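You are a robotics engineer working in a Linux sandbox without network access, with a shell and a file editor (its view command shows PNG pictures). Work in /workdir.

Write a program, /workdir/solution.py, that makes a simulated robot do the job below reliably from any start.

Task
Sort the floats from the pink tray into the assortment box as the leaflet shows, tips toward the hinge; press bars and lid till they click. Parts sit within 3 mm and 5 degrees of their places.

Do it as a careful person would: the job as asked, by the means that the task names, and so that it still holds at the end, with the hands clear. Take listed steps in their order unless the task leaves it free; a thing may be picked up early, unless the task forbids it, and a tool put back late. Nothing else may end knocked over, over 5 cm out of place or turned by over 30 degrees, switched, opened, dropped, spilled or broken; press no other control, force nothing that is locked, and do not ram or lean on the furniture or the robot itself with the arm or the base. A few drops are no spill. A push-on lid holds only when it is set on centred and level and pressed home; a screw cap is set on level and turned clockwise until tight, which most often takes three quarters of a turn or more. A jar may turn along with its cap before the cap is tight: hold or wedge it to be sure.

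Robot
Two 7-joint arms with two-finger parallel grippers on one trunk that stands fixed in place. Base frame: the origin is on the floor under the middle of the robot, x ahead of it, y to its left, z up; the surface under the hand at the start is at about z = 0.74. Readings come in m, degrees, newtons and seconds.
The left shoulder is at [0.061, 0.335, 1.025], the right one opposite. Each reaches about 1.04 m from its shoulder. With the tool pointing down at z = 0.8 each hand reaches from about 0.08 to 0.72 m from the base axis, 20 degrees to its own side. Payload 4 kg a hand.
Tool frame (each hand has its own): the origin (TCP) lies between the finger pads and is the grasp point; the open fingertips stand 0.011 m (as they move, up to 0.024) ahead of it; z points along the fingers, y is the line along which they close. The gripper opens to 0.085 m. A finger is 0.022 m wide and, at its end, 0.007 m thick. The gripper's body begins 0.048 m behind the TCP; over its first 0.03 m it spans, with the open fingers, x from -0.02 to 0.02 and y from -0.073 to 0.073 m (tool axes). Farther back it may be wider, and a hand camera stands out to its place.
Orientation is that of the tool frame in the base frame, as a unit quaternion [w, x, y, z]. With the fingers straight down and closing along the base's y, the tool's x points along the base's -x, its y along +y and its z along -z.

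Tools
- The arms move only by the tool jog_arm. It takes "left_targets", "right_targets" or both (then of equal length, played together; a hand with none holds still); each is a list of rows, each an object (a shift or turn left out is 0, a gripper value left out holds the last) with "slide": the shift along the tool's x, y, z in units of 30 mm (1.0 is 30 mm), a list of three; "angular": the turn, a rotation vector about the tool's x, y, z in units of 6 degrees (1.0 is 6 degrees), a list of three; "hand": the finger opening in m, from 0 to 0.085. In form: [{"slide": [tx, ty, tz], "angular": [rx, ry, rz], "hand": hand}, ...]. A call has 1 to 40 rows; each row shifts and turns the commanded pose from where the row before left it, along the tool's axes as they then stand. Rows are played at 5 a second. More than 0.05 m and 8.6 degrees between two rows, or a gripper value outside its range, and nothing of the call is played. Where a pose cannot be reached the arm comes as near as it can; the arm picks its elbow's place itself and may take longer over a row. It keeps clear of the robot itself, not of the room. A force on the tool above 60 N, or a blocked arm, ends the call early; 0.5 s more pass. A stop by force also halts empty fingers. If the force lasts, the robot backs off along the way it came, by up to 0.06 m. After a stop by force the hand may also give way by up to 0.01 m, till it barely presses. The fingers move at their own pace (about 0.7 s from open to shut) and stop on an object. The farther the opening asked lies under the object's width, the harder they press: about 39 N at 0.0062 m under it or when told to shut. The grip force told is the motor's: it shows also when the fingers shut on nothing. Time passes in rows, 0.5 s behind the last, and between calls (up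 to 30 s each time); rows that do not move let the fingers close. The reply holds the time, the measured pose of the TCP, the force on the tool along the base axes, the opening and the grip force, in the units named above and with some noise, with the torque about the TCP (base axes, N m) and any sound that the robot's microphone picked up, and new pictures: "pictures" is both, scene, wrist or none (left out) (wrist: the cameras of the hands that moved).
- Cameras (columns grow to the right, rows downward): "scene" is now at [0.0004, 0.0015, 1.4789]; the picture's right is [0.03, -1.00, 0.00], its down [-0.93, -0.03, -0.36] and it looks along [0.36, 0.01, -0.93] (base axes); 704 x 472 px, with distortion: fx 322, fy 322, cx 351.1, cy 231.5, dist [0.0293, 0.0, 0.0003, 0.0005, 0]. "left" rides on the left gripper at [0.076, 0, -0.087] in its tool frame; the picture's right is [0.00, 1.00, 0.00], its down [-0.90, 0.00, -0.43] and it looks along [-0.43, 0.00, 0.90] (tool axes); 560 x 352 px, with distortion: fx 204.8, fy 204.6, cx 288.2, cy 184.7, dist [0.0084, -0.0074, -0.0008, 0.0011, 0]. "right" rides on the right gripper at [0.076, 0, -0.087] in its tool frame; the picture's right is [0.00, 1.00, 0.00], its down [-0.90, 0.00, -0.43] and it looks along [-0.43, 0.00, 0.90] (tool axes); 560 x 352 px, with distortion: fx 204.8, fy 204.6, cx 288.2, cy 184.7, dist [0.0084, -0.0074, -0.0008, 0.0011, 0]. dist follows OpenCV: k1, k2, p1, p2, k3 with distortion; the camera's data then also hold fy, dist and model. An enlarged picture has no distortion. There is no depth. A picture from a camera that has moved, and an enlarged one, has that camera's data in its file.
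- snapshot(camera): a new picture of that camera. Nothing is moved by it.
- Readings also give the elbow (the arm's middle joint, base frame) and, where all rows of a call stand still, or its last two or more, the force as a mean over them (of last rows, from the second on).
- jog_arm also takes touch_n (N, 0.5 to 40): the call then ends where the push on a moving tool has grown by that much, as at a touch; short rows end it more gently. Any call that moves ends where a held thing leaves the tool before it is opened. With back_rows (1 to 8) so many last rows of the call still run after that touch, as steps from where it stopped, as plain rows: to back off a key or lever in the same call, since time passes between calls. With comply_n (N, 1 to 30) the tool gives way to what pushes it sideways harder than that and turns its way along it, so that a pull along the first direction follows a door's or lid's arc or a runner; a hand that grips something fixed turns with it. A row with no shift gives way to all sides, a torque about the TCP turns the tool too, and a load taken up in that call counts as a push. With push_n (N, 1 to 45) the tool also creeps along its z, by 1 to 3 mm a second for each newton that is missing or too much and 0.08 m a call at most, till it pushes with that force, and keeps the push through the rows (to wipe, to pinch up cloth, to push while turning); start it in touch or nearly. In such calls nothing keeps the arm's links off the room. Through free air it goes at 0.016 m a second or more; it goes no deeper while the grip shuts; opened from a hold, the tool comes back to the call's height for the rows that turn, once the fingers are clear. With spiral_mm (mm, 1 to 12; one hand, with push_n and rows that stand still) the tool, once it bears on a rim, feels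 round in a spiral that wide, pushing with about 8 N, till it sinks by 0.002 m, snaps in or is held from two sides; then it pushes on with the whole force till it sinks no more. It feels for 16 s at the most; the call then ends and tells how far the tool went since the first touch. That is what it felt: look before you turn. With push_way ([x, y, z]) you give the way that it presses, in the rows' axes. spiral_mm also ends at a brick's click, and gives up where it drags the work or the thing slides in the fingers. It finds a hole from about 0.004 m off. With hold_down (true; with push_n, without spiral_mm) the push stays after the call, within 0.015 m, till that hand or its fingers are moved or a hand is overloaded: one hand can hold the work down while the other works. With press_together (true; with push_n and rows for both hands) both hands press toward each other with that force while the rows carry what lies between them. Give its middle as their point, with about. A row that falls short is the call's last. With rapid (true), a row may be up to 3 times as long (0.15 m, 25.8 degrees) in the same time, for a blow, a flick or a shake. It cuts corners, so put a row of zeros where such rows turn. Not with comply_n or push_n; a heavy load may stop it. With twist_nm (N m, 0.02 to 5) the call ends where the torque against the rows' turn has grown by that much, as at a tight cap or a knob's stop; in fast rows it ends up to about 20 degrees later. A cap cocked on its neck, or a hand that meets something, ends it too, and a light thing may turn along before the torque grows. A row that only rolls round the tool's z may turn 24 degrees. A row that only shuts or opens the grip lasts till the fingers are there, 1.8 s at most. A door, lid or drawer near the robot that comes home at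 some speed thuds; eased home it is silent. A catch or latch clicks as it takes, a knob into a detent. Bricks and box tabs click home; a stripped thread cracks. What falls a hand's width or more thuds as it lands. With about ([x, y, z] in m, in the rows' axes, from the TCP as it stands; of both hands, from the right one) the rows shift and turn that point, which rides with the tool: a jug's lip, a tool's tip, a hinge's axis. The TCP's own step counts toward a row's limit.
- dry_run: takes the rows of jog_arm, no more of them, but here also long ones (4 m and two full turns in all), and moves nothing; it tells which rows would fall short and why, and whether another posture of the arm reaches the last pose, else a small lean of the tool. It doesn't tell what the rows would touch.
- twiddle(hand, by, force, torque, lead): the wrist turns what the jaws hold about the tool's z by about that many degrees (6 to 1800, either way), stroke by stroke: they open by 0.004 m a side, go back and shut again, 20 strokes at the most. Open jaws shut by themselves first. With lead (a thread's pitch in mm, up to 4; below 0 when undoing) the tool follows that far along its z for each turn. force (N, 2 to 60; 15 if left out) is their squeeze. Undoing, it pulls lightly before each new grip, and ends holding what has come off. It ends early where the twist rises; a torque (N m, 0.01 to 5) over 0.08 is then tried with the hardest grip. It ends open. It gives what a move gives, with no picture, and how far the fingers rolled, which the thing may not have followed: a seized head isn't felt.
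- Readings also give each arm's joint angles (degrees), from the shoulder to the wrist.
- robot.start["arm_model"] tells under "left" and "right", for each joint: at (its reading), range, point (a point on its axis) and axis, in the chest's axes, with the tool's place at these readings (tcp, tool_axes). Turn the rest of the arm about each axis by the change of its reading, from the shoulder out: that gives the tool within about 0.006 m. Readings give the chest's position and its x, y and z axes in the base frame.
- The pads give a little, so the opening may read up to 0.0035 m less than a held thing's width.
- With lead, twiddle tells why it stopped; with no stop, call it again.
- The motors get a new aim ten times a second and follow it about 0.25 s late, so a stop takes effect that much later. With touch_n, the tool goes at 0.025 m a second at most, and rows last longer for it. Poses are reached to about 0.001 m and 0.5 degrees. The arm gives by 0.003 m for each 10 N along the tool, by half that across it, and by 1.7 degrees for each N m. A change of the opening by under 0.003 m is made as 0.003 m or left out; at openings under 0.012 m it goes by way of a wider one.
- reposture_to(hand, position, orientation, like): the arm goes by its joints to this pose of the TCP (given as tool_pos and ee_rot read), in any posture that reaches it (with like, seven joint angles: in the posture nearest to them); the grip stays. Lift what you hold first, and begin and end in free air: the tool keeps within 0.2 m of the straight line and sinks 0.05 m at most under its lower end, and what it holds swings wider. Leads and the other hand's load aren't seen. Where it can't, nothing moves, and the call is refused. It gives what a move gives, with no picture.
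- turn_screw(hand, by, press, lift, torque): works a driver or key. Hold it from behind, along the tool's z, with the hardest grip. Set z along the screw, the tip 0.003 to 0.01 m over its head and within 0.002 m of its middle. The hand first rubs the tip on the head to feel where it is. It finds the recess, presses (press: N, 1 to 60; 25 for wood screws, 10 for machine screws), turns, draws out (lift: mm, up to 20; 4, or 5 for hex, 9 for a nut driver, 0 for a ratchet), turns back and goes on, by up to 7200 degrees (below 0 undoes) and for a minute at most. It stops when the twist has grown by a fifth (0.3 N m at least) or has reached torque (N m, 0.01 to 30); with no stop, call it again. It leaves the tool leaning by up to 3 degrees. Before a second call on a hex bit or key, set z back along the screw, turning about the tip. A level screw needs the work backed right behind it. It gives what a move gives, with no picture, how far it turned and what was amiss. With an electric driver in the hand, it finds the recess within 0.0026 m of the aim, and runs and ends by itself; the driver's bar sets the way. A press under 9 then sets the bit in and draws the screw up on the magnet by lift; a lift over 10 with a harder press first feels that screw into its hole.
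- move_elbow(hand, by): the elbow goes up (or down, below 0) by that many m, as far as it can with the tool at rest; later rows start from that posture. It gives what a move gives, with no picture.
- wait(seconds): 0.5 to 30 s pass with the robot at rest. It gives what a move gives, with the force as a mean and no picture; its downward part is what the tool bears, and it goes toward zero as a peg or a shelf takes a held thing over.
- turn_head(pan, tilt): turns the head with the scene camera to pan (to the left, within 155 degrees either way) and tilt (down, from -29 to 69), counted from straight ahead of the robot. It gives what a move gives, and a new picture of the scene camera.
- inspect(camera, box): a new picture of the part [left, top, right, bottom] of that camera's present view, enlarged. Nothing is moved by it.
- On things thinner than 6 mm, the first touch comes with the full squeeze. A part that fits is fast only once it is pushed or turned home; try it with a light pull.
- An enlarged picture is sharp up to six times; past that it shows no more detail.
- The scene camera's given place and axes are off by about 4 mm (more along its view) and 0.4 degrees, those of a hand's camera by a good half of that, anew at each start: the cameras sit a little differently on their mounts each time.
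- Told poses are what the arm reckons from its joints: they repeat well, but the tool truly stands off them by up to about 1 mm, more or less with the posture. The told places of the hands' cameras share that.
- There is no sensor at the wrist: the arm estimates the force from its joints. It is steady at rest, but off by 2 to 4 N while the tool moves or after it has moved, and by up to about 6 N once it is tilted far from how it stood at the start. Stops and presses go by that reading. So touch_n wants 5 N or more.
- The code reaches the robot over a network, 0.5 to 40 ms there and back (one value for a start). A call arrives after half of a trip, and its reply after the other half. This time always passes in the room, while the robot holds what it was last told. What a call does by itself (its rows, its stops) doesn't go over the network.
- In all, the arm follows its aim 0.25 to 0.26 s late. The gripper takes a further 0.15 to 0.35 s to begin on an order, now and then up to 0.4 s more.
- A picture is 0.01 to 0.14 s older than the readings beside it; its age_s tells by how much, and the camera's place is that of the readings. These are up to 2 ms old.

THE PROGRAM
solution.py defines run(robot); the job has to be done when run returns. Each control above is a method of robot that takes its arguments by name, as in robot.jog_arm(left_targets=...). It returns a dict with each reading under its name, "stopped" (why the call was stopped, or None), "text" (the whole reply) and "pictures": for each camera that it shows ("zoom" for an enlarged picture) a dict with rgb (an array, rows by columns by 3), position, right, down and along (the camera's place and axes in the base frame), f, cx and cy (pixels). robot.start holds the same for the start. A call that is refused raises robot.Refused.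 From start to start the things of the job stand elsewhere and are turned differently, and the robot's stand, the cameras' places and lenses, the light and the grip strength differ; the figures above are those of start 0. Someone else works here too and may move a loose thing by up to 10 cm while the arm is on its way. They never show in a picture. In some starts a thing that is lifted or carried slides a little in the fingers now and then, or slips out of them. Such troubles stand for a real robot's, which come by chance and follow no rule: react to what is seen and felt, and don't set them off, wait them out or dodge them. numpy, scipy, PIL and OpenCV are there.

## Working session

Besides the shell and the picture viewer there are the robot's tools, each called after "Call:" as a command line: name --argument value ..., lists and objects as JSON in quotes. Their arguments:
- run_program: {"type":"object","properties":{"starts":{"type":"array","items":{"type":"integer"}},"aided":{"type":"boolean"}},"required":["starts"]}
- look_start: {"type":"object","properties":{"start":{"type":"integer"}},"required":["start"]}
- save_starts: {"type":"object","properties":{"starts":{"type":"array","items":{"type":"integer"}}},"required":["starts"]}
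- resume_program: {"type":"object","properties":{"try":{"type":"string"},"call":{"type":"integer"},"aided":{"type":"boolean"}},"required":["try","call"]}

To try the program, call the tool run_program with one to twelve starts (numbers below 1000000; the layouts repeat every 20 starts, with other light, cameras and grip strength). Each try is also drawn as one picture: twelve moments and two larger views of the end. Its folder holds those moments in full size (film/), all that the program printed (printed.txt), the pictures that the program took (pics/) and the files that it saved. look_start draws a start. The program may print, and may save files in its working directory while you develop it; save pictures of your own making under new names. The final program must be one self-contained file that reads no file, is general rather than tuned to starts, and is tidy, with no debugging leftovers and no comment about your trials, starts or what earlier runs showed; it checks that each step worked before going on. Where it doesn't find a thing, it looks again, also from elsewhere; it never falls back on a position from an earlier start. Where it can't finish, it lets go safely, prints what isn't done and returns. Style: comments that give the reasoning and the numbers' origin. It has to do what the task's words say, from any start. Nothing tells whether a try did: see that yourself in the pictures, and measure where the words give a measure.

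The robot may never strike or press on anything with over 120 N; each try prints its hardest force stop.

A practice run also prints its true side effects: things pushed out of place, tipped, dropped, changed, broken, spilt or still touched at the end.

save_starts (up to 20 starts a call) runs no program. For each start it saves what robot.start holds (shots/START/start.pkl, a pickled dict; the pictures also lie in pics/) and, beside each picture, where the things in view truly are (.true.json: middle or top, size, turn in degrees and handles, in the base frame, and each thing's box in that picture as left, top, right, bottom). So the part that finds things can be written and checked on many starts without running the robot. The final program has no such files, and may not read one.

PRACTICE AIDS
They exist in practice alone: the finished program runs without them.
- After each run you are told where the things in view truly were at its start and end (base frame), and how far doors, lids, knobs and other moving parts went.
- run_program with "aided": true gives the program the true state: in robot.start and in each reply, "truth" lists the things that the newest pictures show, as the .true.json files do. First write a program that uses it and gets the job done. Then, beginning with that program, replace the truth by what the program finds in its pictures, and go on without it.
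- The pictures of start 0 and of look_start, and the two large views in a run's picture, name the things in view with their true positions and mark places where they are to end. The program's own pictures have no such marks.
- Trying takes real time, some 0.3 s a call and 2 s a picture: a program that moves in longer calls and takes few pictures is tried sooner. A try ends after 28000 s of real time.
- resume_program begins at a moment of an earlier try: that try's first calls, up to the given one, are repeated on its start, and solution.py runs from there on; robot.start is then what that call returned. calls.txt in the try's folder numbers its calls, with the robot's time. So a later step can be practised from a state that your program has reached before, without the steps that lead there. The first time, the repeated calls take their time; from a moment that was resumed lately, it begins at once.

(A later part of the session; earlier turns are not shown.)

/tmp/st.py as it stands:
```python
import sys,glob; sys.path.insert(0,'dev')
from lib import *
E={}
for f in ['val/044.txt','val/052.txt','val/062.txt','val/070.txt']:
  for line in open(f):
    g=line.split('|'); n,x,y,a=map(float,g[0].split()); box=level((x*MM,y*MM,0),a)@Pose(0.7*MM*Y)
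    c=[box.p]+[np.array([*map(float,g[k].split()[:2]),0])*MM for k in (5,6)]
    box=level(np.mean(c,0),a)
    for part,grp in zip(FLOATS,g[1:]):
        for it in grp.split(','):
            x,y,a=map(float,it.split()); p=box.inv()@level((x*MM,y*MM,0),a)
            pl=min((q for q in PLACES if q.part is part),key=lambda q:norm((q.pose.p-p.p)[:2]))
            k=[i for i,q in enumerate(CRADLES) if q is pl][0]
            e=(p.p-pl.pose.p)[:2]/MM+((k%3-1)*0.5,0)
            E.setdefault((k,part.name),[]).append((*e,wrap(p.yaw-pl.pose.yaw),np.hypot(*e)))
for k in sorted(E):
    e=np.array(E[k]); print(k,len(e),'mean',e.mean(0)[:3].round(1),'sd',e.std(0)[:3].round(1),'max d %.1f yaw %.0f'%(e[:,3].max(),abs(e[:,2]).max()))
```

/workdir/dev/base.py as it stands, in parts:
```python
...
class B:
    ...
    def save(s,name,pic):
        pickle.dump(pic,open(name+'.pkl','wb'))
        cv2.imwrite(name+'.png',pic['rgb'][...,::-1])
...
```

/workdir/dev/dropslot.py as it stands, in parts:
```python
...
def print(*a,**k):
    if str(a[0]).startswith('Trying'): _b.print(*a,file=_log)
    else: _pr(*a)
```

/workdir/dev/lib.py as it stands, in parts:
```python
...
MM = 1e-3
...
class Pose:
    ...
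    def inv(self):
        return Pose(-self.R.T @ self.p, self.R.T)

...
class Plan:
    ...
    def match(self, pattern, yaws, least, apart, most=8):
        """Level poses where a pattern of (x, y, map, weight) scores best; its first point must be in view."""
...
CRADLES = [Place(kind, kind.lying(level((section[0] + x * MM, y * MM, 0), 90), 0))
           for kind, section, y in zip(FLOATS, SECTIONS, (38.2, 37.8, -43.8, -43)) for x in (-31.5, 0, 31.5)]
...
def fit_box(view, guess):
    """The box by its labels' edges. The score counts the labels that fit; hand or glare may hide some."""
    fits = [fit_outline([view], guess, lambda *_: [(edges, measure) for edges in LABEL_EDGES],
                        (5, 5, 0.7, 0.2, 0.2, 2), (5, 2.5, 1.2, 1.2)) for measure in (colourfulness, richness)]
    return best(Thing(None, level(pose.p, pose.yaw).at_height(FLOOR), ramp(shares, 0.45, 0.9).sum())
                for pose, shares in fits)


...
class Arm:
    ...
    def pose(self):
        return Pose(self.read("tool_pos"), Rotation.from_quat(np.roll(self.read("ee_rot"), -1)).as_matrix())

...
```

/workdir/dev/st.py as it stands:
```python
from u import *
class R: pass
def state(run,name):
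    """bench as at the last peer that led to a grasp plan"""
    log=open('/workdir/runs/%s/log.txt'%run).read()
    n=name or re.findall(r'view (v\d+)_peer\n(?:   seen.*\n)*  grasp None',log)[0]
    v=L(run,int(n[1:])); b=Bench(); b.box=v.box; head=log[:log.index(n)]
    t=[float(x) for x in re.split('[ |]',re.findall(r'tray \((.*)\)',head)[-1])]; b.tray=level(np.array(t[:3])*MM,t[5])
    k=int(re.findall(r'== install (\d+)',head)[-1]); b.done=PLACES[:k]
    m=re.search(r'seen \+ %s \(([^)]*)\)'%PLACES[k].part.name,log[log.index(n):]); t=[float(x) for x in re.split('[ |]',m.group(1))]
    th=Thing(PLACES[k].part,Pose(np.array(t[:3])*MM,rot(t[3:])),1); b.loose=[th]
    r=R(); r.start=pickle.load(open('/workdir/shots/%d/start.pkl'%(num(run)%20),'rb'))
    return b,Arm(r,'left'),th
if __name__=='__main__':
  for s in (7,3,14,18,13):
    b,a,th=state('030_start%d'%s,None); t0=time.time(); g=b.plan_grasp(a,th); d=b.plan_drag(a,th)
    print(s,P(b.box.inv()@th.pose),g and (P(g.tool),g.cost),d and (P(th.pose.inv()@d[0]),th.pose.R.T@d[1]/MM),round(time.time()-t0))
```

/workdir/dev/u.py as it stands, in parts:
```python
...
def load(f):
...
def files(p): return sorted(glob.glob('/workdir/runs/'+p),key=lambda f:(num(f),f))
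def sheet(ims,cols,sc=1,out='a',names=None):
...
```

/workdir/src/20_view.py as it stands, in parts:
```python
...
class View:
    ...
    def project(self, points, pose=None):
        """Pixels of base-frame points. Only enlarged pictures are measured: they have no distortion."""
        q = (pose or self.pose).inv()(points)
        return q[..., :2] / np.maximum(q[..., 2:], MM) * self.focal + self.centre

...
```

View /workdir/pics/ends.png

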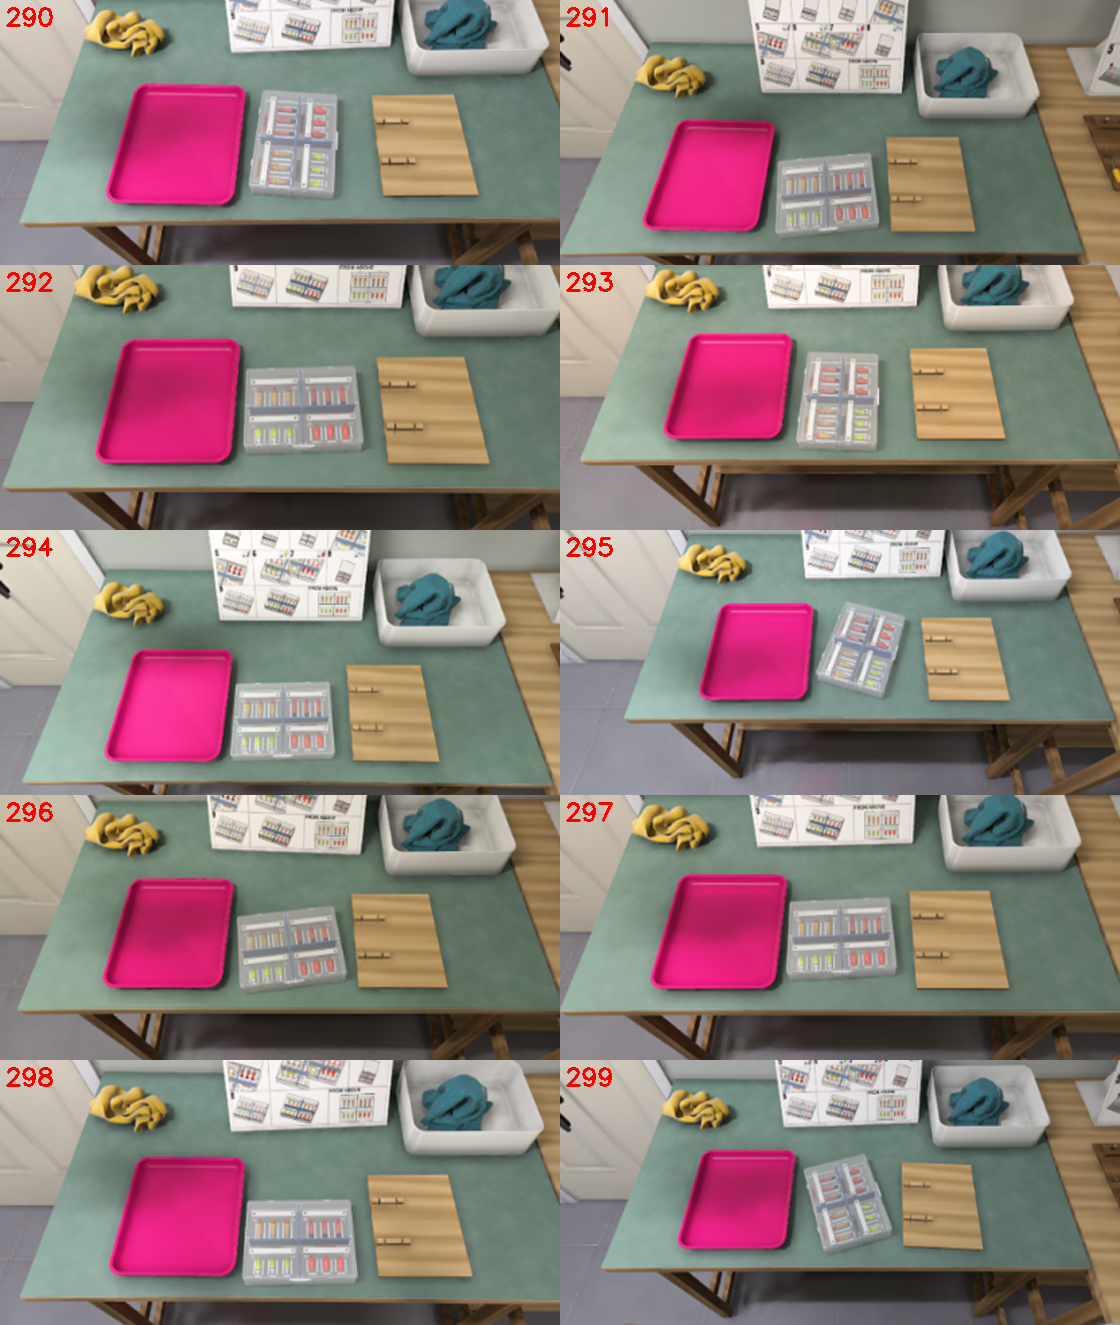

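```bash
cd /workdir; sed -i "s#'val/070.txt'\]#'val/070.txt','val/071.txt']#" /tmp/st.py; python3 /tmp/st.py | cut -c1-80; grep -m3 "chk" runs/067_start278/log.txt; cat > /tmp/ck.py <<'E'
import re,glob,numpy as np
E={}
for f in sorted(glob.glob('runs/*/log.txt')):
    if int(f[5:8])<30: continue
    cur=None; rows=[]
    for l in open(f):
        m=re.match(r'== install (\d+)',l)
        if m: cur=int(m.group(1))
        m=re.match(r'   chk (\w+) float \((\S+) (\S+) (\S+)\|\S+ \S+ (\S+)\) (\S+)(?: true \((\S+) (\S+))?',l)
        if m and float(m.group(6))>.6 and abs(float(m.group(2)))<5:
            k=m.group(1); own=('wooden','pink','lime','orange').index(k)==(cur-2)//3
            stage='placed' if own else 'late' if cur>=16 else None
            if stage: E.setdefault((k,stage),[]).append((float(m.group(2)),float(m.group(7) or 'nan')))
for k in sorted(E):
    e=np.array(E[k]); print(k,len(e),'seen %.2f sd %.2f'%(e[:,0].mean(),e[:,0].std()),'true %.2f'%np.nanmean(e[:,1]))
E
python3 /tmp/ck.py; grep -n "class Float" -A22 src/40_parts.py; grep -n "^FLOATS" -B3 -A22 src/40_parts.py
```

```text
(0, 'wooden float') 50 mean [-0.5 -0.   0. ] sd [0.7 0.8 0.8] max d 2.5 yaw 2
(1, 'wooden float') 50 mean [0.1 0.2 0.2] sd [0.6 0.7 1.1] max d 2.0 yaw 2
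(2, 'wooden float') 50 mean [0.4 0.2 0.3] sd [0.6 0.7 0.8] max d 2.1 yaw 2
(3, 'pink float') 50 mean [-0.1 -0.7 -0.1] sd [0.6 0.7 0.7] max d 2.6 yaw 2
(4, 'pink float') 50 mean [ 0.4 -0.8 -0.1] sd [0.8 0.7 0.7] max d 2.8 yaw 2
(5, 'pink float') 50 mean [ 0.7 -1.  -0.2] sd [0.7 0.8 0.7] max d 2.6 yaw 2
(6, 'lime float') 50 mean [-0.7 -0.9  0.3] sd [0.6 0.7 0.8] max d 2.5 yaw 2
(7, 'lime float') 50 mean [ 0.2 -0.5  0.2] sd [0.9 0.9 1.1] max d 2.3 yaw 3
(8, 'lime float') 50 mean [ 0.6 -0.9  0. ] sd [0.6 0.8 0.8] max d 2.8 yaw 2
(9, 'orange float') 50 mean [-0.5  0.  -0.1] sd [0.6 0.9 1.4] max d 2.5 yaw 3
(10, 'orange float') 50 mean [-0.3 -0.2 -0.1] sd [0.7 0.8 1.3] max d 2.6 yaw 3
(11, 'orange float') 50 mean [-0.1 -0.3  0.2] sd [0.9 0.7 1.3] max d 2.5 yaw 3
   chk wooden float (0.2 0.2 0.0|0.0 -0.0 -0.9) 1.00 true (1.0 -0.3 -0.3|-0.0 4.0 -0.8)
   chk wooden float (0.2 0.2 0.0|0.0 0.0 -0.9) 0.89 true (1.0 0.7 -0.3|-0.0 4.0 -0.8)
   chk wooden float (-0.2 -0.4 0.0|-0.0 0.0 0.4) 0.89 true (0.6 0.2 -0.3|0.0 4.0 1.2)
('lime', 'late') 122 seen -0.11 sd 0.76 true -0.00
('lime', 'placed') 317 seen 0.06 sd 0.99 true 0.12
('orange', 'late') 126 seen -0.25 sd 0.68 true 0.78
('orange', 'placed') 438 seen -0.22 sd 0.68 true 0.43
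('pink', 'late') 129 seen -0.15 sd 0.65 true 0.07
('pink', 'placed') 241 seen 0.05 sd 0.59 true 0.16
('wooden', 'late') 126 seen 0.26 sd 0.52 true 0.69
('wooden', 'placed') 297 seen 0.32 sd 0.66 true 0.75
152:class Float:
153-    """A kind of float: a turned body with coloured bands; its x points to the tip."""
154-
155-    turns, sure, flat = (0,), 0.58, False
156-
157-    def __init__(self, name, profile, bands, belly, tilt, creep=0, drop=0):
158-        s, r = np.array(profile, float).T
159-        self.name, self.belly, self.tilt, self.creep, self.drop = name, belly * MM, tilt, creep, drop * MM
160-        self.radius, self.half = r.max() * MM, np.array([s[-1], r.max(), r.max()]) * MM
161-        # Held by the belly, a little below its widest line, with the pads set back from posts and bars.
162-        # 3 mm of squeeze give about 20 N.
163-        self.holds = [(belly - back, turn) for back in (1.5, 5, 8) for turn in (180, 0)]
164-        self.bite, self.squeeze = self.radius + (self.drop or 3.5 * MM), 2 * self.radius - 3 * MM
165-        run = np.r_[0, np.cumsum(np.hypot(np.diff(s), np.diff(r)))]
166-        s, r = (np.interp(np.arange(0.4, run[-1], 0.9), run, a) for a in (s, r))
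167-        self.s, self.r = s * MM, r * MM
168-        self.normal = unit(np.c_[-np.gradient(r), np.gradient(s)])
169-        self.colour = np.array([next(c for end, c in bands if v < end) for v in s])
170-        self.surface = np.concatenate([(np.outer(self.s, X) + np.outer(self.r, rot(angle * X) @ Y))[::4]
171-                                       for angle in range(0, 181, 45)])
172-
173-    def skin(self, eye):
174-        """Points on the side that faces eye and just beyond its outline, with their colours and signs."""
229-# Profile as (place, radius) and bands as (end, colour) in mm; then the belly's place and the tilt at rest.
230-# The orange float rests on one point, so each snap of a bar or the lid rocks it round by creep degrees.
231-# It is also so fat that the fingers clear its neighbours only if it is let go drop mm above the floor.
232:FLOATS = [
233-    Float("wooden float", [(-32.6, 0), (-31.5, 2.3), (-29, 3.7), (-22.5, 5.1), (-2.5, 7.3), (2.5, 7.6), (6.5, 7.3),
234-                           (10, 6), (13, 4.2), (15.3, 1.6), (31.6, 1.6), (32.6, 0)],
235-          [(-1, "tan"), (5.8, "yellow"), (17.5, "red"), (22.3, "yellow"), (99, "red")], 2.5, 4),
236-    Float("pink float", [(-32, 0), (-31, 2.3), (-27, 4.3), (-22, 5.6), (-18.5, 6.2), (7, 6.2), (11, 5.4), (14, 3.8),
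237-                         (15.8, 1.6), (31, 1.6), (32, 0)],
238-          [(-18.7, "black"), (18.2, "red"), (22.2, "yellow"), (99, "red")], -4, 0),
239-    Float("lime float", [(-25.6, 0), (-24.5, 2.2), (-20, 4.6), (-15, 6), (-10, 6.6), (-5, 6.7), (0, 6.2), (5, 4.9),
240-                         (8.5, 3), (10, 1.6), (24.6, 1.5), (25.6, 0)],
241-          [(-15, "white"), (10, "yellow"), (12.7, "white"), (18.7, "yellow"), (99, "red")], -6, 4),
242-    Float("orange float", [(-23.2, 0), (-22, 1.8), (-16, 5), (-11, 7), (-6, 8.2), (-2.5, 8.5), (2, 7.8), (6, 5.6),
243-                           (9, 1.6), (22.2, 1.6), (23.2, 0)],
244-          [(11.2, "red"), (14.5, "yellow"), (99, "red")], -2.5, 7, creep=0.4, drop=2.5),
245-]
246-# A divider is held beside its notch, with one end just beyond the camera, where it shows as a single edge.
247-# A bar is held no deeper than lets the fingertips pass over the floats.
248-LONG = Divider("long divider", (229, 3, 27), 12, (30, 60))
249-SHORT = Divider("short divider", (169, 3, 27), 12, (-16, 44))
250-BAR = Bar("keeper bar", (100, 12, 12), 6.7, (0, -15, 15, -30, 30))
251-
252-
253-def find_floats(view, centre, half):
254-    """The floats round centre. Of two fits that share much of their length only the better one counts."""
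```

```bash
cd /workdir; grep -n "class Plan" -A16 src/*.py | cut -d- -f3- | head -24; grep -n "def sample\|def project\|def colours\|def at(" src/20_view.py; ls pics | head -80 | tr '\n' ' '; cd dev; python3 - <<'E'
from u import *
fs=[f for f in files('06[6-9]_*/v00[5-8]_view_box.pkl')]
acc=[]
xs=np.arange(-120,120,.2)*MM; ys=np.arange(92,-92,-.2)*MM
G=np.stack(list(np.meshgrid(xs,ys))+[np.full((len(ys),len(xs)),5*MM)],-1)
for f in fs[:40]:
    v=load(f); b=fit_box(v,v.box)
    if b.score<3: continue
    q=v.project(b.pose(G.reshape(-1,3))).reshape(*G.shape[:2],2).astype(np.float32)
    acc.append(cv2.remap(v.rgb,q[...,0],q[...,1],cv2.INTER_CUBIC))
m=np.mean(acc,0); print(len(acc), b.pose.inv()(v.pose.p)/MM)
g=m.mean(-1); g=np.clip(128+6*(g-cv2.GaussianBlur(g,(0,0),14)),0,255); im=np.dstack([g]*3).astype(np.uint8).copy()
for pl in CRADLES[1::3]:
    k=pl.part; o=np.r_[np.c_[k.s,k.r,0*k.s],np.c_[k.s,-k.r,0*k.s][::-1]]; p=pl.pose(o)/MM
    cv2.polylines(im,[np.int32(np.c_[(p[:,0]+120)*5,(92-p[:,1])*5])],True,(255,0,0),1)
sheet([im],1,1); np.save('/tmp/empty.npy',m)
E
```

```text
src/35_colour.py:24:class Plan:
    """A view laid flat on a level plane round centre, with cells of the given size."""

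    def __init__(self, view, centre, half, cell):
        self.cell, self.origin = cell, centre - (*half, 0)
        i, j = np.mgrid[:int(2 * half[0] / cell), :int(2 * half[1] / cell)]
        self.points = self.origin + np.stack([i, j, 0 * i], -1) * cell
        self.rgb = view.sample(self.points)
        self.maps = colours(self.rgb)

    def disc(self, diameter):
        return cv2.getStructuringElement(cv2.MORPH_ELLIPSE, (int(diameter / self.cell) | 1,) * 2)

    def contours(self, mask, least):
        """The outlines of the mask's patches that are at least so many cells round."""
        found = cv2.findContours(mask, cv2.RETR_EXTERNAL, cv2.CHAIN_APPROX_NONE)[0]
        return [self.points[c[:, 0, 1], c[:, 0, 0]] for c in found if len(c) >= least]
17:    def project(self, points, pose=None):
26:    def sample(self, points):
30:    def at(self, pixels):
a.png b.png end044.png ends.png g1_20.png g1_85.png g2_20.png g2_85.png leaflet.png m0.png m1.png 38 [  3.35 -23.41 213.78]
```

View /workdir/pics/a.png

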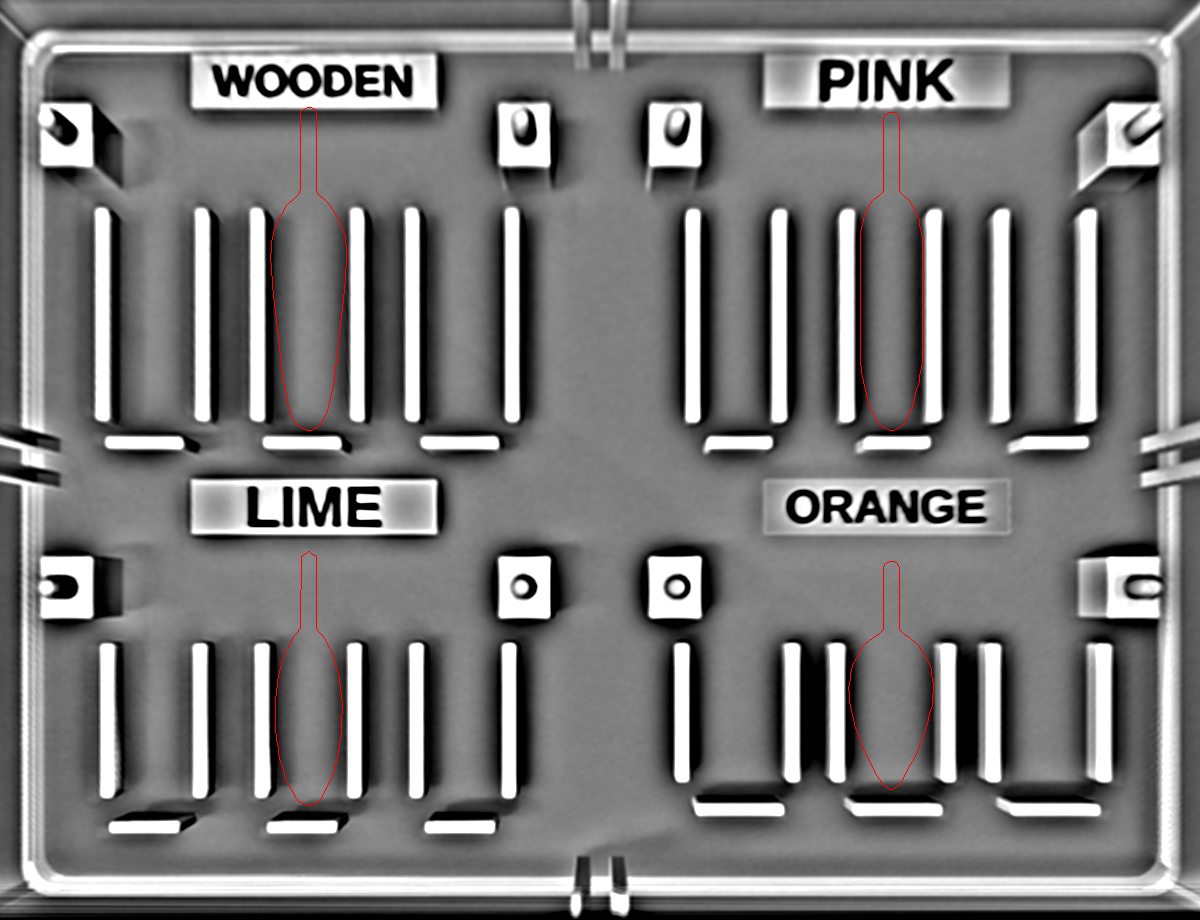

